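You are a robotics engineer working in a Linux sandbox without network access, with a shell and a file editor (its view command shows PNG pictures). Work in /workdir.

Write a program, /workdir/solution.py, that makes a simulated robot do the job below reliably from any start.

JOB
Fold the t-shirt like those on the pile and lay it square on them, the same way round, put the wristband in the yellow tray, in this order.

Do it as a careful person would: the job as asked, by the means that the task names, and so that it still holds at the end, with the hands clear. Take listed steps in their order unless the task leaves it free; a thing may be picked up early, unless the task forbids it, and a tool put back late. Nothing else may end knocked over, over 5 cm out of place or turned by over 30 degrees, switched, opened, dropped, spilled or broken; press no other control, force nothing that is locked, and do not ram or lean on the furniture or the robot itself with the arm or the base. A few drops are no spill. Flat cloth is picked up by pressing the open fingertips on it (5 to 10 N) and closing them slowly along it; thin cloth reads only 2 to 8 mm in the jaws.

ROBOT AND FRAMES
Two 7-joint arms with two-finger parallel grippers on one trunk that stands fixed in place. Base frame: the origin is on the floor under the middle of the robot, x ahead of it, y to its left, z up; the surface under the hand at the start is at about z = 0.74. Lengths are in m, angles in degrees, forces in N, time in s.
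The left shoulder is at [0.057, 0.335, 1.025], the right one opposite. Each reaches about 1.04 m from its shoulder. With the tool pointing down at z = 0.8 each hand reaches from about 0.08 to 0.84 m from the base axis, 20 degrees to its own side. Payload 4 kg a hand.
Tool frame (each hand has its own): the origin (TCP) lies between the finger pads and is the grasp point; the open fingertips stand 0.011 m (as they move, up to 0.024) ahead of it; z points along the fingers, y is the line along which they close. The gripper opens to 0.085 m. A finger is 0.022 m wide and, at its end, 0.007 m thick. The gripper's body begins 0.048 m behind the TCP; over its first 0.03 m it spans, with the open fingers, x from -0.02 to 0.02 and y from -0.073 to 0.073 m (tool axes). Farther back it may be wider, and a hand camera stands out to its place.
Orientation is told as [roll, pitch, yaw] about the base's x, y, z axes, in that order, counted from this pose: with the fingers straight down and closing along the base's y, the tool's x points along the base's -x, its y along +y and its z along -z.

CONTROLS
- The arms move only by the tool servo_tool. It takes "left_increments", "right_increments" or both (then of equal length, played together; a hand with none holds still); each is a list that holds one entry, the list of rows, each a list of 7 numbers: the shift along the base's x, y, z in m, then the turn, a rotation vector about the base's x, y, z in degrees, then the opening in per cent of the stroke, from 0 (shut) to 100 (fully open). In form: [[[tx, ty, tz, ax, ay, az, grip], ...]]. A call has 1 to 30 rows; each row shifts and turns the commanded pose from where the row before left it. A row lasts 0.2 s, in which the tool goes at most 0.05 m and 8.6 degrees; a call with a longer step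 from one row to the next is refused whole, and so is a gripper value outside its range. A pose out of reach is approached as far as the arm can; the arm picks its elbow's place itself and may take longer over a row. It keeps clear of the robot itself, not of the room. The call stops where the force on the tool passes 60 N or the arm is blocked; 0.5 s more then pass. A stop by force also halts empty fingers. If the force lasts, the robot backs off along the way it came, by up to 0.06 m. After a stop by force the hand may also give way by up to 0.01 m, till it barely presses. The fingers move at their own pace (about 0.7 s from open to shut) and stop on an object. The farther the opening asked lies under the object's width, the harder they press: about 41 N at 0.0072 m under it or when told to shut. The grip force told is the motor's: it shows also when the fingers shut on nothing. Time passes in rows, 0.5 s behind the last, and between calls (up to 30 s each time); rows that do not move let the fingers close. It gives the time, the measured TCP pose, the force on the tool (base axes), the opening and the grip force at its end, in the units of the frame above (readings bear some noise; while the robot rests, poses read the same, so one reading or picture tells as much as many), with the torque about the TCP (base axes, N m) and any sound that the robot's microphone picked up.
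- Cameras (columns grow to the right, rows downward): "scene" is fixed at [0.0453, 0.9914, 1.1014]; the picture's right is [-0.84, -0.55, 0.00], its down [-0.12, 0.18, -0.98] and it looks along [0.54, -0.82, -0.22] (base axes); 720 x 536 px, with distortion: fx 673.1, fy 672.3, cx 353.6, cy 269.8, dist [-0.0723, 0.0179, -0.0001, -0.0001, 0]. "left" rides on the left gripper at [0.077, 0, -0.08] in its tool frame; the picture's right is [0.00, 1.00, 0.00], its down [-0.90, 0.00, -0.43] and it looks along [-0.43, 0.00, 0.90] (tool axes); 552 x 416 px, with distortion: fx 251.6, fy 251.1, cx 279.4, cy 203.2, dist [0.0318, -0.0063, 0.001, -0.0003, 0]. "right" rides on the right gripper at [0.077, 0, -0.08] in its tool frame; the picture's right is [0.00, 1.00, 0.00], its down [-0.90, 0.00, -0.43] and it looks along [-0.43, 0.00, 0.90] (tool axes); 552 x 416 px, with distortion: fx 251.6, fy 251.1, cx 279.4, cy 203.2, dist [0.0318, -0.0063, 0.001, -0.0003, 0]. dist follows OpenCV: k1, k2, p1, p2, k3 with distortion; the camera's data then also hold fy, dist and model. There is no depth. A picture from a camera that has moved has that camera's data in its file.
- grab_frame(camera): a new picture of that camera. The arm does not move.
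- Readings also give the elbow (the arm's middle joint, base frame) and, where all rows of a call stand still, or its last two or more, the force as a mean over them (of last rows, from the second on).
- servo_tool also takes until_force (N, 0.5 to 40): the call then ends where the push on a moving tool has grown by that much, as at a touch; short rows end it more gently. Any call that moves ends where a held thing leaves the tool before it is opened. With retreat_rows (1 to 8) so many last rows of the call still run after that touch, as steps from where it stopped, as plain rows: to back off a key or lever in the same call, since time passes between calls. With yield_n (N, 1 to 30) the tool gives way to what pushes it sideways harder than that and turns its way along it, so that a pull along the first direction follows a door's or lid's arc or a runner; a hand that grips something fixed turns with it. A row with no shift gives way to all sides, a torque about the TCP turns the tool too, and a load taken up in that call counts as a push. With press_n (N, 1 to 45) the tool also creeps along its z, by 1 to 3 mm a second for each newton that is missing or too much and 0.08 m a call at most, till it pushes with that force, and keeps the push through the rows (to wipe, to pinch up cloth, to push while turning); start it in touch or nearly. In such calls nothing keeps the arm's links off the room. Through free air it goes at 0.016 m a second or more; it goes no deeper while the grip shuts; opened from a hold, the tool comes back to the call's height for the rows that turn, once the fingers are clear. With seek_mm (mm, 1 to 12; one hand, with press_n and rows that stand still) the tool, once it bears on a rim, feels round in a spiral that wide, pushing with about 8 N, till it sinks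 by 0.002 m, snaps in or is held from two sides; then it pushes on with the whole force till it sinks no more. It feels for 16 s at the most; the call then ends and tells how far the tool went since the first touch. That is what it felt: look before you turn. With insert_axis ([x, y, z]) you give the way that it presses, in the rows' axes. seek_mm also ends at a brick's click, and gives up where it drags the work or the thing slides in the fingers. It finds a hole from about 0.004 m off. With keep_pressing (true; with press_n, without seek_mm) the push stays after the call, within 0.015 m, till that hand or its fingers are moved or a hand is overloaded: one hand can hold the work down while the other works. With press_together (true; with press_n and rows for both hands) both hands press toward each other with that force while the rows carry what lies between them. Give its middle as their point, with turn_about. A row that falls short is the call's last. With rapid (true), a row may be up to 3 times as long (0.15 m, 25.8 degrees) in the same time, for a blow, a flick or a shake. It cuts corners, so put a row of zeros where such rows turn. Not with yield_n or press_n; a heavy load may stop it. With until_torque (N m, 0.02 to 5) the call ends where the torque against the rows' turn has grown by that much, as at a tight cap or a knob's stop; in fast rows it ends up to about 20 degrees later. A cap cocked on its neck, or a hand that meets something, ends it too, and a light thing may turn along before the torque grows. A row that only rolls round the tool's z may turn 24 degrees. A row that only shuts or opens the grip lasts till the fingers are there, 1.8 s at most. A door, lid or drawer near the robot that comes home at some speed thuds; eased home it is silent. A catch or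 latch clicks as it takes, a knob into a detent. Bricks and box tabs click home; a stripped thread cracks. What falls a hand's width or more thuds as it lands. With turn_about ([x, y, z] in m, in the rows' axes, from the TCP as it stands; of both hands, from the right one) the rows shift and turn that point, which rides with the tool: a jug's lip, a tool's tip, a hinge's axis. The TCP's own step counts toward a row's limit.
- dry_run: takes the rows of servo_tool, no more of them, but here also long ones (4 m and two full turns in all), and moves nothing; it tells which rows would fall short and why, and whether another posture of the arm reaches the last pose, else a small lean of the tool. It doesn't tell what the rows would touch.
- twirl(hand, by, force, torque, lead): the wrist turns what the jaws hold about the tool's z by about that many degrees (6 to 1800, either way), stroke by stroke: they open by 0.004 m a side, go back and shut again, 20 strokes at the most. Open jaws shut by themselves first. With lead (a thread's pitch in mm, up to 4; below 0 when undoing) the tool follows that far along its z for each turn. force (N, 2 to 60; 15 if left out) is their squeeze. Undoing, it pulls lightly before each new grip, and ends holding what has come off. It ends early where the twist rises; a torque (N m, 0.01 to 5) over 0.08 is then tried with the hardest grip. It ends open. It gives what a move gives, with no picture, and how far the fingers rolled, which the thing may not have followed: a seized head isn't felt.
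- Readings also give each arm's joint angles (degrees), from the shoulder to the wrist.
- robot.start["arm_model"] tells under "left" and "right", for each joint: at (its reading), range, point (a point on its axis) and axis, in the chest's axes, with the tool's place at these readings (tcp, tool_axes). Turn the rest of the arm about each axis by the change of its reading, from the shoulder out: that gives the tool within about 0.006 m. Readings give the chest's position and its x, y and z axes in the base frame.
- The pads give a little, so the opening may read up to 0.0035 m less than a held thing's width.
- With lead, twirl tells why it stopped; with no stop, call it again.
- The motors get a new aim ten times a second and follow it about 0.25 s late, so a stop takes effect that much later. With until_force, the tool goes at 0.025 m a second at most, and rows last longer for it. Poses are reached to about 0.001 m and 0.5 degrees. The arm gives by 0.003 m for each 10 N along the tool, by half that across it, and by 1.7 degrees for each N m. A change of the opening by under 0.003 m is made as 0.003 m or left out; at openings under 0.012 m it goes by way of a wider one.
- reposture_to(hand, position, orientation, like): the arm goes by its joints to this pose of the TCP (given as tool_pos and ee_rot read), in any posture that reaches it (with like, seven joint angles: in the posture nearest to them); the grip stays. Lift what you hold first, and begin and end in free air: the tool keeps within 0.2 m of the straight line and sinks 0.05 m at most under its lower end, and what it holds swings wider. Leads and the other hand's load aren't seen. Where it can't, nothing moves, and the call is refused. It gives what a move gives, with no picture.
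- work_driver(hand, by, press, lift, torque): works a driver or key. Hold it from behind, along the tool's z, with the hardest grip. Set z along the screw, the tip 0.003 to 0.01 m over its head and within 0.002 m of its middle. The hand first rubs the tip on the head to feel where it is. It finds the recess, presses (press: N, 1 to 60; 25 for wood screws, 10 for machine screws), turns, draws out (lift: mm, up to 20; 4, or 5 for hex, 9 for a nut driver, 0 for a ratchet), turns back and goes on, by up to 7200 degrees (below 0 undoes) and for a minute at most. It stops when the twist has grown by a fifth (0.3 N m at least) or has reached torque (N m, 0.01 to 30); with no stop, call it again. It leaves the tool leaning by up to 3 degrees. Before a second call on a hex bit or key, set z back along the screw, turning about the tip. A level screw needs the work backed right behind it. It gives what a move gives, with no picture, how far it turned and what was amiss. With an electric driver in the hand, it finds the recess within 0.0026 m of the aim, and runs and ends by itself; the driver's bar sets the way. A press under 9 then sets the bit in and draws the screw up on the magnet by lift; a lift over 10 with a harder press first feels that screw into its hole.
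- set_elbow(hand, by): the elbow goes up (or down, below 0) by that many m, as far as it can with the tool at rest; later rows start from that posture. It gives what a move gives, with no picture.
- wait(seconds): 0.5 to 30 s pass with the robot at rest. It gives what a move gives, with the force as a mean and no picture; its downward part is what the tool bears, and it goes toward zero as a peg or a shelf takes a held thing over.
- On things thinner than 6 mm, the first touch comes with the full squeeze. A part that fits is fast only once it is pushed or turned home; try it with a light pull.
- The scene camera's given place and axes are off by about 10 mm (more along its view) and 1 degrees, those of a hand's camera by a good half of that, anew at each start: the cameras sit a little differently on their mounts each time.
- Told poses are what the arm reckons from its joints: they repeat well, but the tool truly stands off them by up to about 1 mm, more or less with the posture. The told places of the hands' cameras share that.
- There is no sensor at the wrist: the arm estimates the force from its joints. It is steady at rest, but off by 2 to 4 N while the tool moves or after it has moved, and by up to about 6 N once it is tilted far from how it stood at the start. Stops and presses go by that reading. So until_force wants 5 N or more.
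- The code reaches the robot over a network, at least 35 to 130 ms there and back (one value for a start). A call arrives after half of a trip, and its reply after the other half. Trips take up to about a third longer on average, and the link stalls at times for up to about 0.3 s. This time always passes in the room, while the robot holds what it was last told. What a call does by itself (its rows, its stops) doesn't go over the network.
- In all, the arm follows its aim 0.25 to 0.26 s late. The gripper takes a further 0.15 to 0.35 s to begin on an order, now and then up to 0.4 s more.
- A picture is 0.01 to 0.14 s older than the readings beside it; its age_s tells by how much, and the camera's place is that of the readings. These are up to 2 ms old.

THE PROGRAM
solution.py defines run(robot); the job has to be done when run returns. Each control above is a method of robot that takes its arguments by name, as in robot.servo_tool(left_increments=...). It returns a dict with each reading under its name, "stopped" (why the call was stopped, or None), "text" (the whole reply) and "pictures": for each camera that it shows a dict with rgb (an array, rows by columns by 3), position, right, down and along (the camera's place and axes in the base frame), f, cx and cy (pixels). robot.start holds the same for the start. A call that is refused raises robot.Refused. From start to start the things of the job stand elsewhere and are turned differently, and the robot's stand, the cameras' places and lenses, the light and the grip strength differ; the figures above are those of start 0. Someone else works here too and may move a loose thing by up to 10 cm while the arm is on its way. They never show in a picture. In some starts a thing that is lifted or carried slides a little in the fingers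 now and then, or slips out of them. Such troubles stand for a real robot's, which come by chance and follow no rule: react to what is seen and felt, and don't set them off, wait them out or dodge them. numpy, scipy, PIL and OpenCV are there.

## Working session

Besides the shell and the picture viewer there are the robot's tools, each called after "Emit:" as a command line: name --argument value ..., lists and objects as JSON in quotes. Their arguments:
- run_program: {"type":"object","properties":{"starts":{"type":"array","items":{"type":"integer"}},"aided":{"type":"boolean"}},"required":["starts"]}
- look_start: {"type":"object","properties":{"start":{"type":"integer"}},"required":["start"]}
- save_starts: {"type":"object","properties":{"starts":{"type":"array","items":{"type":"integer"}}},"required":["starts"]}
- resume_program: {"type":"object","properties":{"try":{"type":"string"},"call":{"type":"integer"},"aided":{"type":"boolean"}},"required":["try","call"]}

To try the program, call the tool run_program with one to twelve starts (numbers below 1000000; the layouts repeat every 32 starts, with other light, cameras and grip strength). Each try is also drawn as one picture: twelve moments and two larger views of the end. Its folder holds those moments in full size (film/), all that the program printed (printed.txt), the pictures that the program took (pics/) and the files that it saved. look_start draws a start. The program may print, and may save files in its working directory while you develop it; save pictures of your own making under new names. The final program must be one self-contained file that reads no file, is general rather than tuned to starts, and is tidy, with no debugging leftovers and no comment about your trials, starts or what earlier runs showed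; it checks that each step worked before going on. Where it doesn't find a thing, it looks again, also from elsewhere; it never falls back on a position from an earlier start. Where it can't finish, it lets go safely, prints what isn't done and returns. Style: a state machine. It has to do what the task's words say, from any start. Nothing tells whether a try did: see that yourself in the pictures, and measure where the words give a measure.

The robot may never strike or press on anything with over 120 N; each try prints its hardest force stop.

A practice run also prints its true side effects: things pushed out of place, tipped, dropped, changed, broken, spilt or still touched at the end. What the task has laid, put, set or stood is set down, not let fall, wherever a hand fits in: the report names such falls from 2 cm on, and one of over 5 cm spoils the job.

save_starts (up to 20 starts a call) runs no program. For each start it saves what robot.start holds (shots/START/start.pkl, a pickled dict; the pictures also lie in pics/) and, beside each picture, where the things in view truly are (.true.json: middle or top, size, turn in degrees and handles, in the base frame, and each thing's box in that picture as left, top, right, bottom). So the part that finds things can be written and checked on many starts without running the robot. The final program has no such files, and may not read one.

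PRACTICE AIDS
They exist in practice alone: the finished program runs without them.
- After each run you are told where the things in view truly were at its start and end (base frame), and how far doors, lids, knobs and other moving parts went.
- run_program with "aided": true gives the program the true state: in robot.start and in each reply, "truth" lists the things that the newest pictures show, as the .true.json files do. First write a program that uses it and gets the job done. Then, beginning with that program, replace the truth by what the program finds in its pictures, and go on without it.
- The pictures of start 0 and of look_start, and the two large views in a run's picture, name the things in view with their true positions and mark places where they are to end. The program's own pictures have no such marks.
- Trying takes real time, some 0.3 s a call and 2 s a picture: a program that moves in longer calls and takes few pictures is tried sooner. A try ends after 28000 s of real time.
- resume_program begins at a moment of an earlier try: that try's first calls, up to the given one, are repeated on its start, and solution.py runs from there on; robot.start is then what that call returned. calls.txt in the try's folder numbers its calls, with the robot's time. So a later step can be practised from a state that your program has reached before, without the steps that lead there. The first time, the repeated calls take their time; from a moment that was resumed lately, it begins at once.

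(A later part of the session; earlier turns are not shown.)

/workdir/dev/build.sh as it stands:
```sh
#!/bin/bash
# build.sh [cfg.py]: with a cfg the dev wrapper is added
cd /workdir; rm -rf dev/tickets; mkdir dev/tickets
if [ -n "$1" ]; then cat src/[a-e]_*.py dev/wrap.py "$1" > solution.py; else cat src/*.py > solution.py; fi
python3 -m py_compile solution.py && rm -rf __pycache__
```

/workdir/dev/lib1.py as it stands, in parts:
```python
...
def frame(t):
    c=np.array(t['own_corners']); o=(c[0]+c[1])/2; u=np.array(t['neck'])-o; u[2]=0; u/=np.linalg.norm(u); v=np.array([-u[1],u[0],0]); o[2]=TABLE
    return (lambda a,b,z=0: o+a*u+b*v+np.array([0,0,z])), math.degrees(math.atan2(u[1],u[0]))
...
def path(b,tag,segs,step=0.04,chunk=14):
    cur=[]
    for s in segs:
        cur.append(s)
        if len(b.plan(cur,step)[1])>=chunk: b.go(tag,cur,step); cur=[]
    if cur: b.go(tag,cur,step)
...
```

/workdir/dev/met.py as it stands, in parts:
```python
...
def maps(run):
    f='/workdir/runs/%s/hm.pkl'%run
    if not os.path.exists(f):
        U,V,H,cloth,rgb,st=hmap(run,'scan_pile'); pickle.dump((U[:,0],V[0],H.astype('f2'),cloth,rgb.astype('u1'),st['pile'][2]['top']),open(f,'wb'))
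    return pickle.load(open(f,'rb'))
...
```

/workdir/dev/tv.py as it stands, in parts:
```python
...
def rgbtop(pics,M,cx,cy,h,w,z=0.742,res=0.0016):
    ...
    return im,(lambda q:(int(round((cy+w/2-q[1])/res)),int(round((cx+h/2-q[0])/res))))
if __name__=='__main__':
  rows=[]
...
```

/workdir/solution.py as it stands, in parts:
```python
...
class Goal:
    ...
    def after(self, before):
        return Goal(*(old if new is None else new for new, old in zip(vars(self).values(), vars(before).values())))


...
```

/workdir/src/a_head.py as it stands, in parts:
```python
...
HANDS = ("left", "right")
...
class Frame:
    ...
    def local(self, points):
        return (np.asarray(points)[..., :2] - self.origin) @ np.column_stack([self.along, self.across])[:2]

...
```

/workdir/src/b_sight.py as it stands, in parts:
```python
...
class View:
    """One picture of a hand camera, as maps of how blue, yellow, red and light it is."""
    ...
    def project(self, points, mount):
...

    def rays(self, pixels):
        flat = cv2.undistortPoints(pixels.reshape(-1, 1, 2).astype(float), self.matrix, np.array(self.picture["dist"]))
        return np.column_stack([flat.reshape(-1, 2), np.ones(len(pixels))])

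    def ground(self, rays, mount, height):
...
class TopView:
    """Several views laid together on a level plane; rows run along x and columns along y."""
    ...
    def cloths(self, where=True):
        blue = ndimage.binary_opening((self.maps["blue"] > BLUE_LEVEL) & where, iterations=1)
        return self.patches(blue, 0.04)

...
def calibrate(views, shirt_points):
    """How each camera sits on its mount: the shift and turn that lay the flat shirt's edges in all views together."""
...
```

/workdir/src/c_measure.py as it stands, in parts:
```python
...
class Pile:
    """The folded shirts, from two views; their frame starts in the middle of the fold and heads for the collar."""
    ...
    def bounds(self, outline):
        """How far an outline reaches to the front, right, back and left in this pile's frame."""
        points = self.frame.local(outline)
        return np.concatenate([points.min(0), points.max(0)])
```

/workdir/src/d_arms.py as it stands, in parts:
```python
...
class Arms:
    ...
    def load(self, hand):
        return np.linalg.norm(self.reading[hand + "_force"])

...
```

```bash
cd /workdir; python3 - <<'E'
p='src/b_sight.py'; s=open(p).read()
old='''    def rays(self, pixels):
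        flat = cv2'''
new='''    def rays(self, pixels):
        if not len(pixels):
            return np.zeros((0, 3))
        flat = cv2'''
assert old in s; open(p,'w').write(s.replace(old,new))
E
python3 - <<'E'
import pickle,numpy as np,traceback
exec(''.join(open('/workdir/src/'+f).read() for f in('a_head.py','b_sight.py','c_measure.py')))
L=pickle.load(open('/workdir/runs/031_start710/log.pkl','rb'))
pics=[(c,p) for t,r in L if t=='survey' for c,p in r.get('pictures',{}).items()]
def blank(p,val):
    q=dict(p); q['rgb']=np.zeros_like(p['rgb'])+np.array(val,'u1'); return q
M={h:np.zeros(6) for h in HANDS}
for val in ((200,200,200),(0,0,0),(60,100,170)):
  for which in ([0],[0,1,2,3,4],[0,1,2,3,4,5]):
    views=[View(c,blank(p,val) if i in which else p) for i,(c,p) in enumerate(pics[:6])]
    try:
        top=TopView(views,M); print(val,which,len(top.cloths()))
        if top.cloths(): m=calibrate(views,top.xy[top.cloths()[0]]); print('  ok')
    except Exception as e: print('  EXC',type(e),e)
E
cat dev/ba.py
```

```text
(200, 200, 200) [0] 2
  ok
(200, 200, 200) [0, 1, 2, 3, 4] 1
  EXC <class '__main__.Setback'> too little of the shirt's outline is in view
(200, 200, 200) [0, 1, 2, 3, 4, 5] 0
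(0, 0, 0) [0] 2
  ok
(0, 0, 0) [0, 1, 2, 3, 4] 1
  EXC <class '__main__.Setback'> too little of the shirt's outline is in view
(0, 0, 0) [0, 1, 2, 3, 4, 5] 0
(60, 100, 170) [0] 3
  ok
(60, 100, 170) [0, 1, 2, 3, 4] 1
  EXC <class '__main__.Setback'> too little of the shirt's outline is in view
(60, 100, 170) [0, 1, 2, 3, 4, 5] 1
  EXC <class 'ValueError'> need at least one array to concatenate
"""ba.py out runs...: pile before / after with the true box"""
import sys,pickle; sys.path.insert(0,'/workdir/dev')
exec(''.join(open('/workdir/src/'+f).read() for f in('a_head.py','b_sight.py','c_measure.py')))
LAY=pickle.load(open('/workdir/dev/layouts.pkl','rb')); cols=[]
for run in sys.argv[2:]:
    n=int(run.split('start')[1]); lay=LAY[n%32]; F=Frame(lay['pile'],math.radians(lay['pile_yaw']))
    L=pickle.load(open('/workdir/runs/%s/log.pkl'%run,'rb')); M=pickle.load(open('/workdir/runs/%s/mounts.pkl'%run,'rb'))
    pics=[r['pictures']['right'] for t,r in L if t=='stack' and 'right' in r.get('pictures',{}) and r['pictures']['right']['position'][2]>1.25]
    res=.001; U,V=np.meshgrid(np.arange(.22,-.22,-res),np.arange(.19,-.19,-res),indexing='ij'); XY=F.origin+U[...,None]*F.along[:2]+V[...,None]*F.across[:2]; col=[]
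    for p,z in((pics[1],.772),(pics[-1],.792)):
        v=View('right',p); a,b=v.project(np.dstack([XY,np.full(U.shape,z)]),M['right']); im=cv2.remap(p['rgb'][...,::-1].copy(),a,b,cv2.INTER_CUBIC)
        m=ndimage.binary_fill_holes(cv2.remap(v.maps['blue'],a,b,cv2.INTER_LINEAR)>.125); l,k=ndimage.label(m); m=l==l[220,190]
        c=np.abs(V[0])<.125; far=np.array([U[m[:,j],0].max() for j in np.flatnonzero(c) if m[:,j].any()]); near=np.array([U[m[:,j],0].min() for j in np.flatnonzero(c) if m[:,j].any()])
        print(n,'far max/med %.0f %.0f near max/med %.0f %.0f  L %.0f R %.0f'%tuple(1000*np.array([far.max(),np.median(far),near.min(),np.median(near),V[m].max(),V[m].min()])),end=' | ')
        cv2.rectangle(im,(190-143,220-186),(190+143,220+186),(0,0,255),1); cv2.putText(im,str(n),(4,18),0,.6,(0,0,255),2); col.append(im)
    print(); cols.append(np.vstack(col))
cv2.imwrite(sys.argv[1],np.hstack(cols[:4]))
```

```bash
cd /workdir; cat > dev/fin.py <<'E'
"""fin.py out runs...: measures a clean run from its saved pictures only"""
import sys,os,json,pickle,glob
exec(''.join(open('/workdir/src/'+f).read() for f in('a_head.py','b_sight.py','c_measure.py')))
LAY=pickle.load(open('/workdir/dev/layouts.pkl','rb')); ims=[]
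def load(f):
    p={k:np.array(v) if isinstance(v,list) and k!='dist' else v for k,v in json.load(open(f[:-4]+'.json')).items()}
    p['rgb']=cv2.imread(f)[...,::-1].copy(); return f.split('_')[-1][:-4],p
for run in sys.argv[2:]:
    n=int(run.split('start')[1]); lay=LAY[n%32]
    pics=[load(f) for f in sorted(glob.glob('/workdir/runs/%s/pics/*.png'%run)) if not os.path.basename(f).startswith('000')]
    views=[View(c,p) for c,p in pics[:6]]; M={h:np.zeros(6) for h in HANDS}; top=TopView(views,M); M=calibrate(views,top.xy[top.cloths()[0]])
    look=[View(c,p) for c,p in pics if c=='right' and p['position'][2]>1.325]
    try: before=Pile(look[:2][::-1],M,np.array(lay['pile'][:2])); after=Pile(look[-2:][::-1],M,before.middle)
    except Setback as e: print(n,'no measure:',e); continue
    b0,b1=before.bounds(before.outline),before.bounds(after.outline); P=before.frame.local(after.outline)
    us=np.arange(.025,.335,.004); side=[np.array([(s*P[np.abs(P[:,0]-u)<.003,1]).max() for u in us]) for s in(1,-1)]
    out=[np.percentile(x,98)-np.median(x) for x in side]; F=before.frame
    res=.0012; U,V=np.meshgrid(np.arange(.41,-.04,-res),np.arange(.19,-.19,-res),indexing='ij'); XY=F.origin+U[...,None]*F.along[:2]+V[...,None]*F.across[:2]
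    v=look[-1]; a,b=v.project(np.dstack([XY,np.full(U.shape,after.top-.004)]),M['right']); im=cv2.remap(v.picture['rgb'][...,::-1].copy(),a,b,cv2.INTER_CUBIC)
    em=(cv2.remap(v.maps['yellow'],a,b,cv2.INTER_LINEAR)>.15)&(U<.3)&(U>.05)&(np.abs(V)<.1)
    j=lambda x:' '.join('%+3.0f'%(1000*y) for y in x)
    print('%d L%-2d edges(front right back left) %s | size L,W %s | out L,R %s | emblem %s | turn %+.1f | grown %.0f'%(n,n%32,j(b1-b0),j((b1-b0)[2:]-(b1-b0)[:2]),j(out),j([V[em].mean()]),after.frame.heading-F.heading,1000*(after.top-before.top)))
    im=np.clip(im*(115/np.median(im[100:280,80:240])),0,255).astype('u1'); px=lambda u,w:(int((.19-w)/res),int((.41-u)/res))
    cv2.rectangle(im,px(b0[2],b0[3]),px(b0[0],b0[1]),(0,0,255),1); cv2.putText(im,str(n),(4,18),0,.6,(0,0,255),2); ims.append(im)
ims+=[ims[0]*0]*(-len(ims)%4); cv2.imwrite(sys.argv[1],np.vstack([np.hstack(ims[i:i+4]) for i in range(0,len(ims),4)]))
E
python3 dev/fin.py view/fin.png $(ls runs|grep ^031); cp -r src dev/old/src031; dev/build.sh; wc -l solution.py; tail -5 solution.py; awk 'length>120' solution.py | wc -l; python3 -m pyflakes solution.py 2>&1 | head
```

```text
704 L0  edges(front right back left)  +2  -8 +14 +14 | size L,W +12 +22 | out L,R  +8  +6 | emblem  -4 | turn +0.6 | grown 24
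707 L3  edges(front right back left)  +4  -0  +6  +4 | size L,W  +2  +5 | out L,R  +3  +6 | emblem  -7 | turn -0.2 | grown 26
710 L6  edges(front right back left)  -3  -7  -3  +7 | size L,W  +1 +13 | out L,R  +9  +4 | emblem -11 | turn -0.3 | grown 25
711 L7  edges(front right back left)  -4  -5  -6  -3 | size L,W  -2  +3 | out L,R  +5  +4 | emblem -12 | turn -1.0 | grown 24
719 L15 edges(front right back left)  -7  +1  +6  +8 | size L,W +14  +7 | out L,R  +9  +5 | emblem  -6 | turn +0.6 | grown 25
723 L19 edges(front right back left)  -4  -8 +10 +14 | size L,W +14 +22 | out L,R  +9  +7 | emblem  -4 | turn -0.3 | grown 24
725 L21 edges(front right back left)  -1 -10  +6  -2 | size L,W  +7  +8 | out L,R  +2 +13 | emblem -11 | turn -3.4 | grown 26
730 L26 edges(front right back left)  +3  -8  +4 +10 | size L,W  +1 +18 | out L,R +10  +6 | emblem  +0 | turn -0.0 | grown 34
731 L27 edges(front right back left)  -4  +6  -6  +8 | size L,W  -2  +2 | out L,R  +5  +3 | emblem  +3 | turn +0.6 | grown 33
733 L29 edges(front right back left)  -1  +5  -6  -4 | size L,W  -5  -9 | out L,R  +4  +3 | emblem  -7 | turn -0.6 | grown 31
734 L30 edges(front right back left)  +2  +8  -2  +8 | size L,W  -4  -0 | out L,R +16  +3 | emblem  -5 | turn +2.3 | grown 29
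742 L6  edges(front right back left)  -3  +1  +5 +10 | size L,W  +7  +9 | out L,R  +4  +4 | emblem  +1 | turn +0.2 | grown 21
1079 solution.py
        return State.DONE


def run(robot):
    Job(robot).work()
0
python3.13: No module named pyflakes
```

Emit:
run_program --starts '[800,801,802,803,804,805,806,807,808,809,810,811]'

```text
start 800: the program ran to its end; ended at 224 s after 129 calls; force stops 0; side effects: none; picture: runs/032_start800/film.png
truly, at the start (base frame, m): blue antistatic t-shirt middle [0.6, 0.02, 0.742], its own corners (two of the hem, then the upper outer ends) [[0.233, -0.229, 0.742], [0.233, 0.269, 0.741], [0.783, 0.382, 0.742], [0.782, -0.342, 0.741]], the middle of its top edge [0.913, 0.02, 0.742], 100% lying open; wristband middle [0.669, 0.464, 0.75], turned -173.0 degrees; yellow tray top [0.695, -0.46, 0.744], turned -90.0 degrees; folded blue t-shirt middle [0.427, -0.516, 0.769], turned -89.0 degrees; folded blue t-shirt middle [0.445, -0.523, 0.749], turned -91.0 degrees; yellow tray middle [0.695, -0.46, 0.752], turned -90.0 degrees
truly, at the end (base frame, m): blue antistatic t-shirt middle [0.419, -0.522, 0.792], its own corners (two of the hem, then the upper outer ends) [[0.561, -0.453, 0.794], [0.595, -0.624, 0.786], [0.501, -0.543, 0.784], [0.503, -0.533, 0.799]], the middle of its top edge [0.591, -0.519, 0.783], 29% lying open; wristband middle [0.699, -0.459, 0.754], turned 118.0 degrees; yellow tray top [0.695, -0.46, 0.744], turned -90.0 degrees
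The job is done.

start 801: the program ran to its end; ended at 236 s after 129 calls; force stops 0; side effects: none; picture: runs/032_start801/film.png
truly, at the start (base frame, m): blue antistatic t-shirt middle [0.55, 0.02, 0.742], its own corners (two of the hem, then the upper outer ends) [[0.183, -0.229, 0.742], [0.183, 0.269, 0.741], [0.733, 0.382, 0.742], [0.732, -0.342, 0.741]], the middle of its top edge [0.863, 0.02, 0.742], 100% lying open; wristband middle [0.692, 0.493, 0.75], turned -129.0 degrees; yellow tray top [0.645, -0.46, 0.744], turned -90.0 degrees; yellow tray middle [0.645, -0.46, 0.752], turned -90.0 degrees; folded blue t-shirt middle [0.377, -0.516, 0.769], turned -89.0 degrees; folded blue t-shirt middle [0.395, -0.523, 0.749], turned -91.0 degrees
truly, at the end (base frame, m): blue antistatic t-shirt middle [0.369, -0.517, 0.792], its own corners (two of the hem, then the upper outer ends) [[0.517, -0.456, 0.792], [0.531, -0.623, 0.791], [0.446, -0.538, 0.788], [0.473, -0.506, 0.805]], the middle of its top edge [0.537, -0.521, 0.781], 29% lying open; wristband middle [0.647, -0.46, 0.754], turned 155.0 degrees; yellow tray top [0.645, -0.46, 0.744], turned -90.0 degrees
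The job is done.

start 802: the program ran to its end; ended at 284 s after 162 calls; force stops 0; side effects: none; picture: runs/032_start802/film.png
truly, at the start (base frame, m): blue antistatic t-shirt middle [0.586, 0.022, 0.742], its own corners (two of the hem, then the upper outer ends) [[0.226, -0.237, 0.742], [0.212, 0.261, 0.742], [0.759, 0.389, 0.742], [0.779, -0.333, 0.741]], the middle of its top edge [0.891, 0.032, 0.742], 100% lying open; wristband middle [0.463, 0.432, 0.75], turned 4.0 degrees; yellow tray top [0.645, -0.51, 0.744], turned -90.0 degrees; yellow tray middle [0.645, -0.51, 0.752], turned -90.0 degrees; folded blue t-shirt middle [0.377, -0.566, 0.769], turned -89.0 degrees
truly, at the end (base frame, m): blue antistatic t-shirt middle [0.369, -0.567, 0.792], its own corners (two of the hem, then the upper outer ends) [[0.513, -0.495, 0.787], [0.539, -0.683, 0.789], [0.453, -0.595, 0.784], [0.454, -0.557, 0.794]], the middle of its top edge [0.543, -0.57, 0.786], 29% lying open; wristband middle [0.646, -0.511, 0.754], turned -56.0 degrees; yellow tray top [0.645, -0.51, 0.744], turned -90.0 degrees
Setback in RELAY_BAND: a move was stopped: stopped in row 15 (left hand): the held thing left the tool; the commanded pose is now the measured one
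Setback in PUT_BAND: a move was stopped: stopped in row 7 (right hand): the held thing left the tool; the commanded pose is now the measured one
The job is done.

start 803: the program ran to its end; ended at 233 s after 128 calls; force stops 0; side effects: none; picture: runs/032_start803/film.png
truly, at the start (base frame, m): blue antistatic t-shirt middle [0.65, 0.02, 0.742], its own corners (two of the hem, then the upper outer ends) [[0.283, -0.229, 0.742], [0.283, 0.269, 0.741], [0.833, 0.382, 0.742], [0.832, -0.342, 0.741]], the middle of its top edge [0.963, 0.02, 0.742], 100% lying open; wristband middle [0.627, 0.593, 0.75], turned 104.0 degrees; yellow tray top [0.745, -0.46, 0.744], turned -90.0 degrees; folded blue t-shirt middle [0.477, -0.516, 0.769], turned -89.0 degrees; folded blue t-shirt middle [0.495, -0.523, 0.749], turned -91.0 degrees
truly, at the end (base frame, m): blue antistatic t-shirt middle [0.464, -0.521, 0.791], its own corners (two of the hem, then the upper outer ends) [[0.611, -0.465, 0.788], [0.641, -0.624, 0.789], [0.548, -0.55, 0.784], [0.554, -0.499, 0.795]], the middle of its top edge [0.629, -0.516, 0.781], 29% lying open; wristband middle [0.747, -0.459, 0.754], turned 22.0 degrees; yellow tray top [0.745, -0.46, 0.744], turned -90.0 degrees; folded blue t-shirt middle [0.477, -0.516, 0.769], turned -89.0 degrees
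The job is done.

start 804: the program ran to its end; ended at 225 s after 129 calls; force stops 0; side effects: none; picture: runs/032_start804/film.png
truly, at the start (base frame, m): blue antistatic t-shirt middle [0.56, 0.155, 0.741], its own corners (two of the hem, then the upper outer ends) [[0.213, -0.075, 0.697], [0.217, 0.414, 0.716], [0.756, 0.51, 0.741], [0.727, -0.214, 0.741]], the middle of its top edge [0.872, 0.143, 0.742], 100% lying open; wristband middle [0.468, 0.57, 0.75], turned -70.0 degrees; yellow tray top [0.695, -0.36, 0.744], turned -90.0 degrees; folded blue t-shirt middle [0.429, -0.406, 0.769], turned -87.0 degrees; yellow tray middle [0.695, -0.36, 0.752], turned -90.0 degrees; folded blue t-shirt middle [0.446, -0.41, 0.749], turned -90.0 degrees
truly, at the end (base frame, m): blue antistatic t-shirt middle [0.413, -0.416, 0.793], its own corners (two of the hem, then the upper outer ends) [[0.518, -0.359, 0.781], [0.596, -0.509, 0.78], [0.501, -0.468, 0.784], [0.509, -0.425, 0.798]], the middle of its top edge [0.59, -0.407, 0.781], 28% lying open; wristband middle [0.693, -0.36, 0.754], turned -151.0 degrees; yellow tray top [0.695, -0.36, 0.744], turned -90.0 degrees; folded blue t-shirt middle [0.429, -0.406, 0.769], turned -87.0 degrees; folded blue t-shirt middle [0.446, -0.41, 0.749], turned -90.0 degrees; yellow tray middle [0.695, -0.36, 0.752], turned -90.0 degrees
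The job is done.

start 805: the program ran to its end; ended at 281 s after 173 calls; force stops 0; side effects: none; picture: runs/032_start805/film.png
truly, at the start (base frame, m): blue antistatic t-shirt middle [0.571, 0.05, 0.742], its own corners (two of the hem, then the upper outer ends) [[0.201, -0.194, 0.742], [0.207, 0.303, 0.742], [0.758, 0.41, 0.742], [0.749, -0.314, 0.741]], the middle of its top edge [0.882, 0.046, 0.742], 100% lying open; wristband middle [0.722, 0.492, 0.75], turned -14.0 degrees; yellow tray top [0.645, -0.46, 0.744], turned -90.0 degrees; yellow tray middle [0.645, -0.46, 0.752], turned -90.0 degrees
truly, at the end (base frame, m): blue antistatic t-shirt middle [0.365, -0.518, 0.792], its own corners (two of the hem, then the upper outer ends) [[0.486, -0.418, 0.793], [0.533, -0.592, 0.782], [0.452, -0.554, 0.792], [0.441, -0.49, 0.791]], the middle of its top edge [0.538, -0.515, 0.784], 29% lying open; wristband middle [0.646, -0.46, 0.754], turned -86.0 degrees; yellow tray top [0.645, -0.46, 0.744], turned -90.0 degrees
Setback in RELAY_BAND: a move was stopped: stopped in row 15 (left hand): the held thing left the tool; the commanded pose is now the measured one
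Setback in PUT_BAND: the wristband is not in the fingers
The job is done.

start 806: the program ran to its end; ended at 260 s after 149 calls; force stops 0; side effects: none; picture: runs/032_start806/film.png
truly, at the start (base frame, m): blue antistatic t-shirt middle [0.65, -0.03, 0.742], its own corners (two of the hem, then the upper outer ends) [[0.283, -0.279, 0.742], [0.283, 0.219, 0.741], [0.833, 0.332, 0.742], [0.832, -0.392, 0.741]], the middle of its top edge [0.963, -0.03, 0.742], 100% lying open; wristband middle [0.684, 0.442, 0.75], turned 74.0 degrees; yellow tray top [0.745, -0.51, 0.744], turned -90.0 degrees; folded blue t-shirt middle [0.477, -0.568, 0.769], turned -87.0 degrees
truly, at the end (base frame, m): blue antistatic t-shirt middle [0.466, -0.567, 0.793], its own corners (two of the hem, then the upper outer ends) [[0.601, -0.518, 0.802], [0.604, -0.669, 0.787], [0.55, -0.589, 0.785], [0.551, -0.592, 0.805]], the middle of its top edge [0.631, -0.552, 0.781], 27% lying open; wristband middle [0.745, -0.511, 0.754], turned -15.0 degrees; yellow tray top [0.745, -0.51, 0.744], turned -90.0 degrees
Setback in TAKE_BAND: the wristband is not in the fingers
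The job is done.

start 807: the program ran to its end; ended at 327 s after 197 calls; force stops 0; side effects: none; picture: runs/032_start807/film.png
truly, at the start (base frame, m): blue antistatic t-shirt middle [0.55, 0.02, 0.742], its own corners (two of the hem, then the upper outer ends) [[0.183, -0.229, 0.742], [0.183, 0.269, 0.741], [0.733, 0.382, 0.742], [0.732, -0.342, 0.741]], the middle of its top edge [0.863, 0.02, 0.742], 100% lying open; wristband middle [0.648, 0.568, 0.75], turned 65.0 degrees; yellow tray top [0.645, -0.46, 0.744], turned -90.0 degrees; yellow tray middle [0.645, -0.46, 0.752], turned -90.0 degrees; folded blue t-shirt middle [0.377, -0.516, 0.769], turned -89.0 degrees
truly, at the end (base frame, m): blue antistatic t-shirt middle [0.369, -0.514, 0.793], its own corners (two of the hem, then the upper outer ends) [[0.507, -0.454, 0.786], [0.536, -0.601, 0.781], [0.465, -0.563, 0.797], [0.461, -0.489, 0.797]], the middle of its top edge [0.54, -0.507, 0.781], 29% lying open; wristband middle [0.646, -0.46, 0.754], turned -6.0 degrees; yellow tray top [0.645, -0.46, 0.744], turned -90.0 degrees
Setback in TAKE_BAND: the wristband is not in the fingers
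Setback in RELAY_BAND: a move was stopped: stopped in row 17 (left hand): the held thing left the tool; the commanded pose is now the measured one
Setback in PUT_BAND: a move was stopped: stopped in row 5 (right hand): the held thing left the tool; the commanded pose is now the measured one
The job is done.

start 808: the program ran to its end; ended at 217 s after 129 calls; force stops 0; side effects: none; picture: runs/032_start808/film.png
truly, at the start (base frame, m): blue antistatic t-shirt middle [0.55, 0.02, 0.742], its own corners (two of the hem, then the upper outer ends) [[0.183, -0.229, 0.742], [0.183, 0.269, 0.741], [0.733, 0.382, 0.742], [0.732, -0.342, 0.741]], the middle of its top edge [0.863, 0.02, 0.742], 100% lying open; wristband middle [0.589, 0.403, 0.75], turned 77.0 degrees; yellow tray top [0.645, -0.46, 0.744], turned -90.0 degrees; folded blue t-shirt middle [0.373, -0.467, 0.769], turned -89.0 degrees; folded blue t-shirt middle [0.391, -0.474, 0.749], turned -92.0 degrees
truly, at the end (base frame, m): blue antistatic t-shirt middle [0.366, -0.464, 0.791], its own corners (two of the hem, then the upper outer ends) [[0.504, -0.405, 0.789], [0.539, -0.581, 0.797], [0.451, -0.496, 0.785], [0.458, -0.451, 0.785]], the middle of its top edge [0.54, -0.47, 0.781], 30% lying open; wristband middle [0.647, -0.461, 0.754], turned 12.0 degrees; yellow tray top [0.645, -0.46, 0.744], turned -90.0 degrees; folded blue t-shirt middle [0.373, -0.467, 0.769], turned -89.0 degrees
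The job is done.

start 809: the program ran to its end; ended at 216 s after 129 calls; force stops 0; side effects: none; picture: runs/032_start809/film.png
truly, at the start (base frame, m): blue antistatic t-shirt middle [0.611, 0.209, 0.742], its own corners (two of the hem, then the upper outer ends) [[0.236, -0.027, 0.742], [0.252, 0.47, 0.742], [0.805, 0.565, 0.742], [0.781, -0.158, 0.741]], the middle of its top edge [0.924, 0.199, 0.742], 100% lying open; wristband middle [0.617, 0.583, 0.75], turned -103.0 degrees; yellow tray top [0.695, -0.31, 0.744], turned -90.0 degrees; yellow tray middle [0.695, -0.31, 0.752], turned -90.0 degrees; folded blue t-shirt middle [0.427, -0.366, 0.769], turned -89.0 degrees; folded blue t-shirt middle [0.445, -0.373, 0.749], turned -91.0 degrees
truly, at the end (base frame, m): blue antistatic t-shirt middle [0.407, -0.364, 0.792], its own corners (two of the hem, then the upper outer ends) [[0.549, -0.268, 0.79], [0.592, -0.473, 0.789], [0.486, -0.393, 0.784], [0.496, -0.337, 0.802]], the middle of its top edge [0.579, -0.371, 0.783], 28% lying open; wristband middle [0.695, -0.307, 0.754], turned -174.0 degrees; yellow tray top [0.695, -0.31, 0.744], turned -90.0 degrees; folded blue t-shirt middle [0.427, -0.366, 0.769], turned -89.0 degrees; folded blue t-shirt middle [0.445, -0.373, 0.749], turned -91.0 degrees; yellow tray middle [0.695, -0.31, 0.752], turned -90.0 degrees
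The job is done.

start 810: the program ran to its end; ended at 229 s after 130 calls; force stops 0; side effects: none; picture: runs/032_start810/film.png
truly, at the start (base frame, m): blue antistatic t-shirt middle [0.578, 0.15, 0.742], its own corners (two of the hem, then the upper outer ends) [[0.213, -0.101, 0.742], [0.209, 0.396, 0.742], [0.758, 0.513, 0.741], [0.763, -0.21, 0.741]], the middle of its top edge [0.886, 0.152, 0.742], 100% lying open; wristband middle [0.593, 0.582, 0.75], turned 6.0 degrees; yellow tray top [0.645, -0.36, 0.744], turned -90.0 degrees; yellow tray middle [0.645, -0.36, 0.752], turned -90.0 degrees; folded blue t-shirt middle [0.371, -0.42, 0.769], turned -88.0 degrees; folded blue t-shirt middle [0.389, -0.426, 0.749], turned -91.0 degrees
truly, at the end (base frame, m): blue antistatic t-shirt middle [0.348, -0.422, 0.792], its own corners (two of the hem, then the upper outer ends) [[0.499, -0.362, 0.788], [0.514, -0.483, 0.781], [0.436, -0.455, 0.786], [0.444, -0.403, 0.8]], the middle of its top edge [0.522, -0.429, 0.781], 28% lying open; wristband middle [0.646, -0.361, 0.754], turned -79.0 degrees; yellow tray top [0.645, -0.36, 0.744], turned -90.0 degrees; folded blue t-shirt middle [0.371, -0.42, 0.769], turned -88.0 degrees; yellow tray middle [0.645, -0.36, 0.752], turned -90.0 degrees; folded blue t-shirt middle [0.389, -0.426, 0.749], turned -91.0 degrees
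The job is done.

start 811: the program ran to its end; ended at 220 s after 129 calls; force stops 0; side effects: none; picture: runs/032_start811/film.png
truly, at the start (base frame, m): blue antistatic t-shirt middle [0.6, 0.155, 0.742], its own corners (two of the hem, then the upper outer ends) [[0.242, -0.107, 0.742], [0.224, 0.39, 0.74], [0.769, 0.523, 0.741], [0.795, -0.201, 0.741]], the middle of its top edge [0.913, 0.166, 0.742], 100% lying open; wristband middle [0.683, 0.649, 0.75], turned -65.0 degrees; yellow tray top [0.695, -0.36, 0.744], turned -90.0 degrees; folded blue t-shirt middle [0.427, -0.416, 0.769], turned -89.0 degrees; folded blue t-shirt middle [0.445, -0.423, 0.749], turned -91.0 degrees
truly, at the end (base frame, m): blue antistatic t-shirt middle [0.413, -0.418, 0.792], its own corners (two of the hem, then the upper outer ends) [[0.542, -0.356, 0.787], [0.584, -0.498, 0.782], [0.493, -0.449, 0.789], [0.502, -0.403, 0.8]], the middle of its top edge [0.579, -0.417, 0.781], 29% lying open; wristband middle [0.696, -0.36, 0.754], turned -151.0 degrees; folded blue t-shirt middle [0.427, -0.416, 0.769], turned -89.0 degrees; folded blue t-shirt middle [0.445, -0.423, 0.749], turned -91.0 degrees; yellow tray middle [0.695, -0.36, 0.752], turned -90.0 degrees
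The job is done.
```

```bash
cd /workdir; cp solution.py dev/old/clean032.py; python3 dev/fin.py view/fin.png $(ls runs|grep ^032)
```

```text
800 L0  edges(front right back left)  +4  -4  +2  +2 | size L,W  -2  +7 | out L,R  +5  +6 | emblem  -5 | turn +0.7 | grown 27
801 L1  edges(front right back left)  +3  -6  +6 +16 | size L,W  +3 +22 | out L,R +10  +5 | emblem  -7 | turn +2.0 | grown 22
802 L2  edges(front right back left)  -2  -6  +6 +14 | size L,W  +8 +19 | out L,R +10  +8 | emblem  -3 | turn +0.6 | grown 26
803 L3  edges(front right back left)  -4  -8 -10  +8 | size L,W  -6 +16 | out L,R +10  +8 | emblem  +1 | turn +1.1 | grown 32
804 L4  edges(front right back left)  -5  -3  -6  -7 | size L,W  -1  -4 | out L,R  +2  +2 | emblem -10 | turn -0.7 | grown 29
805 L5  edges(front right back left)  -3  -2  +2  +9 | size L,W  +6 +11 | out L,R  +3  +5 | emblem  -2 | turn +0.5 | grown 26
806 L6  edges(front right back left)  -4  +4  -3 +13 | size L,W  +1  +9 | out L,R +10  +3 | emblem  +7 | turn +1.7 | grown 20
807 L7  edges(front right back left)  -2  -4  -4 +14 | size L,W  -2 +19 | out L,R  +7 +12 | emblem  +3 | turn +1.0 | grown 30
808 L8  edges(front right back left)  -2  -4  +7 +22 | size L,W  +8 +26 | out L,R +11  +6 | emblem  -1 | turn +2.5 | grown 27
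809 L9  edges(front right back left) -10  +5 -10 +17 | size L,W  +0 +12 | out L,R +13  +4 | emblem  -8 | turn +4.1 | grown 25
810 L10 edges(front right back left) -14  -2  -8  +6 | size L,W  +6  +8 | out L,R  +9  +8 | emblem -14 | turn +0.1 | grown 25
811 L11 edges(front right back left)  -2  -3  -8  +2 | size L,W  -6  +6 | out L,R  +2  +4 | emblem  -4 | turn +0.3 | grown 32
```

View /workdir/view/fin.png

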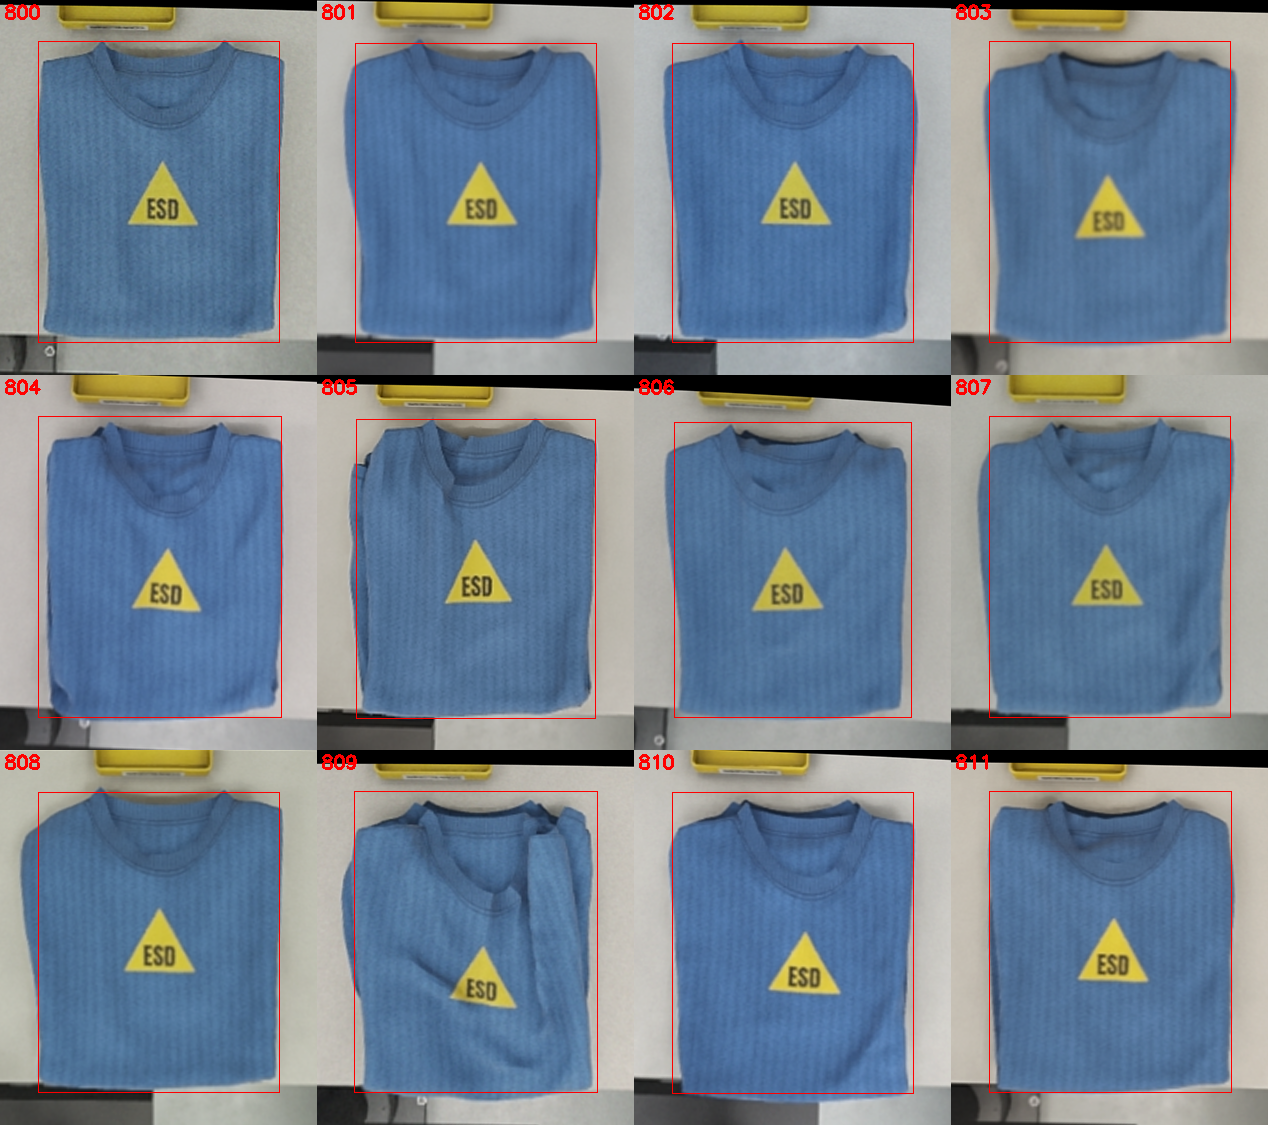

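```bash
cd /workdir; cat > dev/fst.py <<'E'
"""fst.py out runs...: top views after turn_over and tuck_side, and the pile, from a clean run's pictures"""
import sys,os,json,pickle,glob
exec(open('/workdir/dev/tv.py').read().split("if __name__")[0])
LAY=pickle.load(open('/workdir/dev/layouts.pkl','rb')); cols=[]
def loadp(f):
    p={k:np.array(v) if isinstance(v,list) and k!='dist' else v for k,v in json.load(open(f[:-4]+'.json')).items()}
    p['rgb']=cv2.imread(f)[...,::-1].copy(); return f.split('_')[-1][:-4],p
for run in sys.argv[2:]:
    n=int(run.split('start')[1])
    pics=[loadp(f) for f in sorted(glob.glob('/workdir/runs/%s/pics/*.png'%run)) if not os.path.basename(f).startswith('000')]
    views=[View(c,p) for c,p in pics[:6]]; M={h:np.zeros(6) for h in HANDS}; top=TopView(views,M); M=calibrate(views,top.xy[top.cloths()[0]])
    col=[]
    for part,W in((pics[10:14],.56),(pics[16:20],.42)):
        c=np.mean([p['position'] for _,p in part],0); im,f=rgbtop(part,M,c[0]+.05,c[1]+(.03 if W>.5 else 0),.8,W,res=.0014)
        g=im.astype('f4'); im=np.clip((g-40)*1.6,0,255).astype('u1'); cv2.putText(im,str(n),(4,18),0,.6,(0,0,255),2); col.append(im)
    cols.append(np.hstack(col))
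cols+=[cols[0]*0]*(len(cols)%2); cv2.imwrite(sys.argv[1],np.vstack([np.hstack(cols[i:i+2]) for i in range(0,len(cols),2)]))
E
python3 dev/fst.py view/t.png 032_start809 032_start805 032_start808 032_start800
```

```text
(no output)
```

View /workdir/view/t.png

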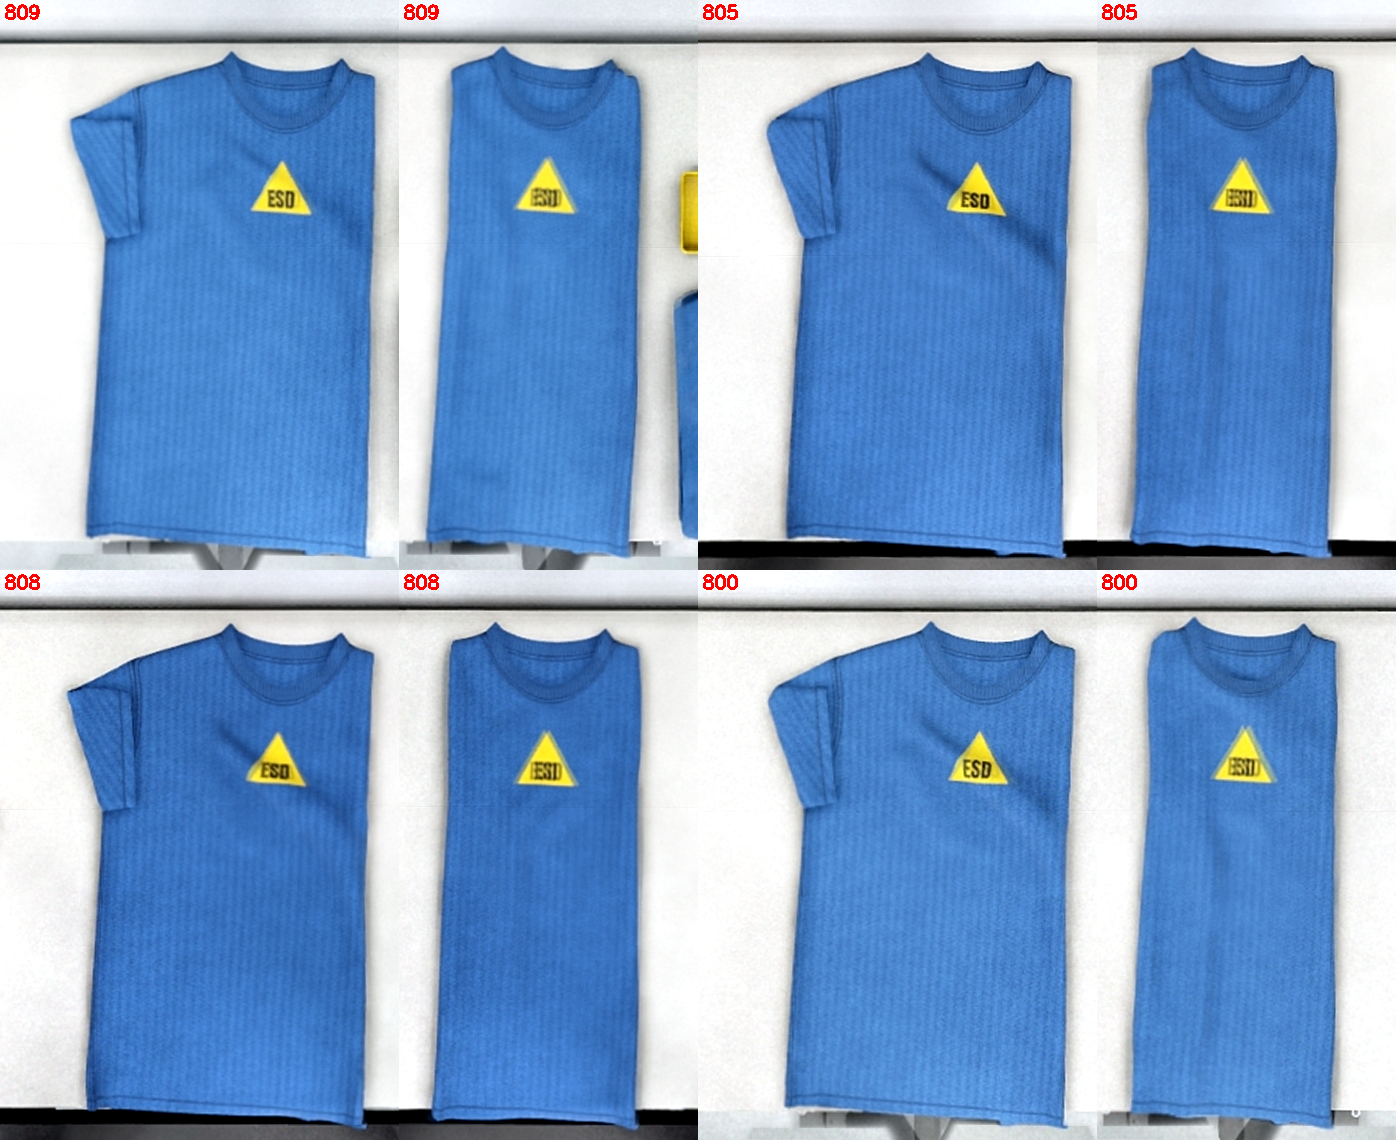

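View /workdir/runs/032_start809/film.png

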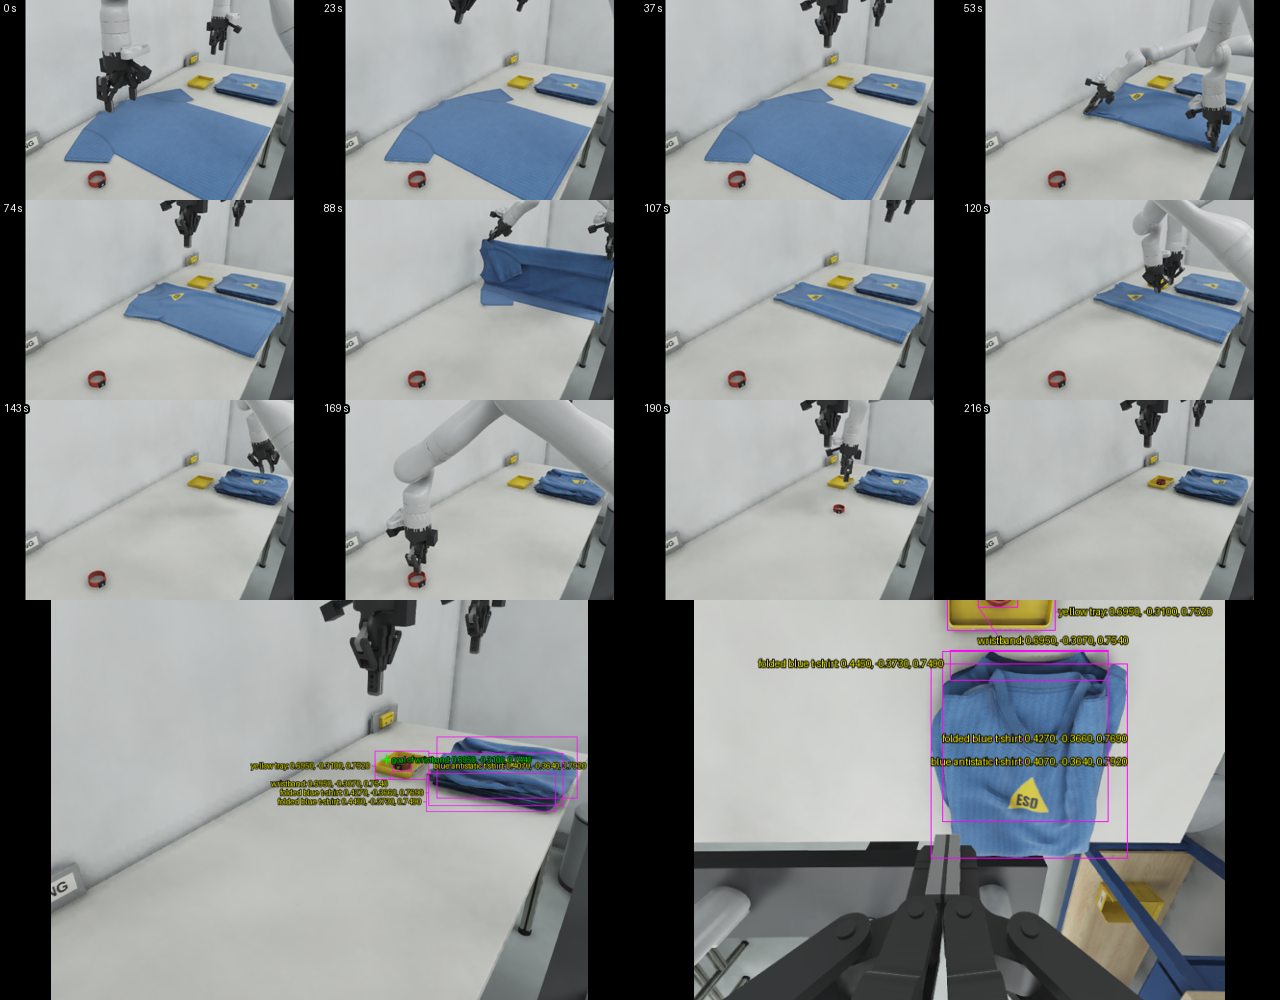

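```bash
cd /workdir; python3 dev/met.py view/met.png $(ls runs|grep -E '^(027|028|030)') | cut -c1-125; cat dev/sn.py
```

```text
608 L0  in  79  74 w 253 tl 33+34 tr +3 o 6.4 6.8 n1 | L 132 136 144 R 129 132 132 | W 281 out   9   5 hump  11 ev   3
610 L2  in  88  82 w 258 tl 33+38 tr +2 o 7.1 7.1 n1 | L 132 135 144 R 131 129 134 | W 284 out   9  11 hump  17 ev   8
611 L3  in  88  80 w 261 tl 34+41 tr +5 o 6.5 6.8 n1 | L 130 126 129 R 129 129 140 | W 273 out   3  12 hump  30 ev  -3
614 L6  in  80  75 w 262 tl 33+43 tr +6 o 5.5 6.8 n1 | L 132 136 144 R 129 132 140 | W 287 out  11   9 hump  24 ev   2
617 L9  in  80  75 w 259 tl 20+25 tr +0 o 6.4 6.8 n1 | L 133 126 139 R 129 134 135 | W 279 out   8   8 hump  19 ev   2
620 L12 in  80  74 w 265 tl 20+22 tr +0 o 8.0 8.3 n1 | L 138 150 153 R 131 134 138 | W 294 out   8   6 hump  16 ev   6
621 L13 in  79  75 w 264 tl 33+32 tr +4 o 6.4 7.2 n1 | L 132 144 160 R 131 134 137 | W 300 out  18   6 hump  20 ev   9
625 L17 in  87  81 w 265 tl 28+28 tr +1 o 5.9 7.0 n1 | L 132 135 135 R 131 134 137 | W 275 out   2   5 hump  15 ev  -3
629 L21 in  86  81 w 262 tl 33+44 tr +5 o 5.6 6.8 n1 | L 133 126 139 R 126 131 122 | W 278 out   8  11 hump  14 ev   2
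633 L25 in  88  83 w 261 tl 27+17 tr -0 o 7.1 7.1 n1 | L 132 133 130 R 131 134 134 | W 278 out   5   9 hump  10 ev  -0
638 L30 in  80  76 w 261 tl 34+43 tr +5 o 5.5 7.0 n1 | L 135 142 148 R 126 128 138 | W 287 out   9  11 hump  15 ev   1
642 L2  in  80  72 w 287 tl 34+32 tr +3 o 6.1 6.8 n1 | L 138 139 144 R 138 143 147 | W 296 out   5   8 hump  16 ev  -2
643 L3  in  79  71 w 284 tl 33+38 tr +7 o 9.6 6.3 n1 | L 141 151 165 R 140 153 150 | W 324 out  15   8 hump  13 ev  11
644 L4  in  79  73 w 275 tl 20+25 tr +1 o 4.7 9.5 n1 | L 134 141 138 R 135 143 144 | W 291 out   5   3 hump  13 ev -13
646 L6  in  78  74 w 280 tl 33+43 tr +8 o 6.4 6.0 n1 | L 142 141 147 R 134 138 152 | W 302 out   6  15 hump  17 ev  -2
649 L9  in  79  72 w 290 tl 20+20 tr +0 o 5.3 7.3 n1 | L 153 150 151 R 141 144 146 | W 302 out   2   3 hump  17 ev   9
650 L10 in  80  74 w 286 tl 20+23 tr +0 o 6.7 6.5 n1 | L 143 147 151 R 138 141 143 | W 294 out   5   3 hump  17 ev   1
652 L12 in  79  75 w 280 tl 20+19 tr +0 o 6.0 6.7 n1 | L 145 142 157 R 131 134 141 | W 299 out  11   8 hump  14 ev   0
653 L13 in  80  74 w 280 tl 34+30 tr +5 o 5.3 6.6 n1 | L 136 141 151 R 135 143 144 | W 300 out   9   8 hump  20 ev  -2
657 L17 in  79  73 w 289 tl 24+26 tr +2 o 6.5 6.5 n1 | L 147 147 153 R 141 144 149 | W 303 out   6   5 hump  15 ev  -1
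661 L21 in  80  75 w 277 tl 33+41 tr +7 o 6.5 7.2 n1 | L 135 138 144 R 132 135 140 | W 288 out   8   6 hump  17 ev   3
665 L25 in  78  74 w 286 tl 20+18 tr +0 o 6.1 5.4 n1 | L 145 141 145 R 135 149 152 | W 299 out   3   5 hump  15 ev  -4
670 L30 in  79  73 w 290 tl 33+43 tr +7 o 7.1 7.1 n1 | L 147 153 163 R 136 140 146 | W 311 out  10   8 hump  19 ev   1
673 L1  in  79  74 w 268 tl 34+26 tr +1 o 8.4 7.1 n1 | L 132 141 136 R 129 134 140 | W 285 out   8   8 hump  12 ev  -8
677 L5  in  79  75 w 269 tl 33+26 tr +1 o 5.9 6.8 n1 | L 139 142 151 R 129 132 140 | W 293 out   8   9 hump  12 ev   7
680 L8  in  78  74 w 274 tl 25+26 tr -0 o 6.2 6.6 n1 | L 144 150 168 R 128 132 135 | W 309 out  20   8 hump  16 ev   7
682 L10 in  80  75 w 273 tl 20+22 tr -0 o 7.6 8.0 n1 | L 142 144 159 R 131 135 143 | W 302 out  12   8 hump  16 ev  -6
683 L11 in  79  75 w 275 tl 21+26 tr +1 o 7.7 7.3 n1 | L 139 145 156 R 135 137 143 | W 299 out  11   6 hump  14 ev   7
688 L16 in  79  75 w 272 tl 30+26 tr +1 o 6.2 8.2 n1 | L 139 147 142 R 129 137 141 | W 291 out   5   8 hump  10 ev  -3
690 L18 in  79  76 w 270 tl 25+26 tr +0 o 6.9 6.9 n1 | L 136 147 147 R 128 131 131 | W 288 out   5   9 hump  18 ev   6
692 L20 in  78  75 w 272 tl 22+26 tr -0 o 4.8 6.1 n5 | L 135 148 145 R 132 134 140 | W 294 out   8   8 hump  13 ev   5
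694 L22 in  79  77 w 275 tl 30+27 tr +2 o 6.0 6.4 n1 | L 141 141 135 R 131 126 129 | W 285 out   6   9 hump  19 ev   2
696 L24 in  79  74 w 279 tl 30+27 tr +2 o 6.4 8.8 n1 | L 145 142 148 R 137 144 156 | W 308 out   5  14 hump  14 ev  -9
700 L28 in  79  75 w 271 tl 33+26 tr +1 o 6.4 6.4 n1 | L 139 139 150 R 129 132 128 | W 291 out  11   9 hump  16 ev   8
703 L31 in  80  75 w 280 tl 29+28 tr +4 o 6.8 7.3 n1 | L 147 151 148 R 136 138 143 | W 296 out   3   5 hump  12 ev   1
"""sn.py out cols width tags runs...: snapshots taken while cloth is held"""
import sys,pickle,cv2,numpy as np; sys.path.insert(0,'/workdir/dev')
from vis import sheet,bgr
ims=[];lab=[]
for run in sys.argv[5:]:
    L=pickle.load(open('/workdir/runs/%s/log.pkl'%run,'rb'))
    for i,(t,r) in enumerate(L):
        if t[:4] in sys.argv[4]:
            for c,p in r.get('snaps',{}).items(): ims.append(bgr(p,int(sys.argv[3]))); lab.append('%s #%d %s'%(run.split('start')[1],i,t[:4]))
sheet(ims,sys.argv[1],int(sys.argv[2]),lab)
```

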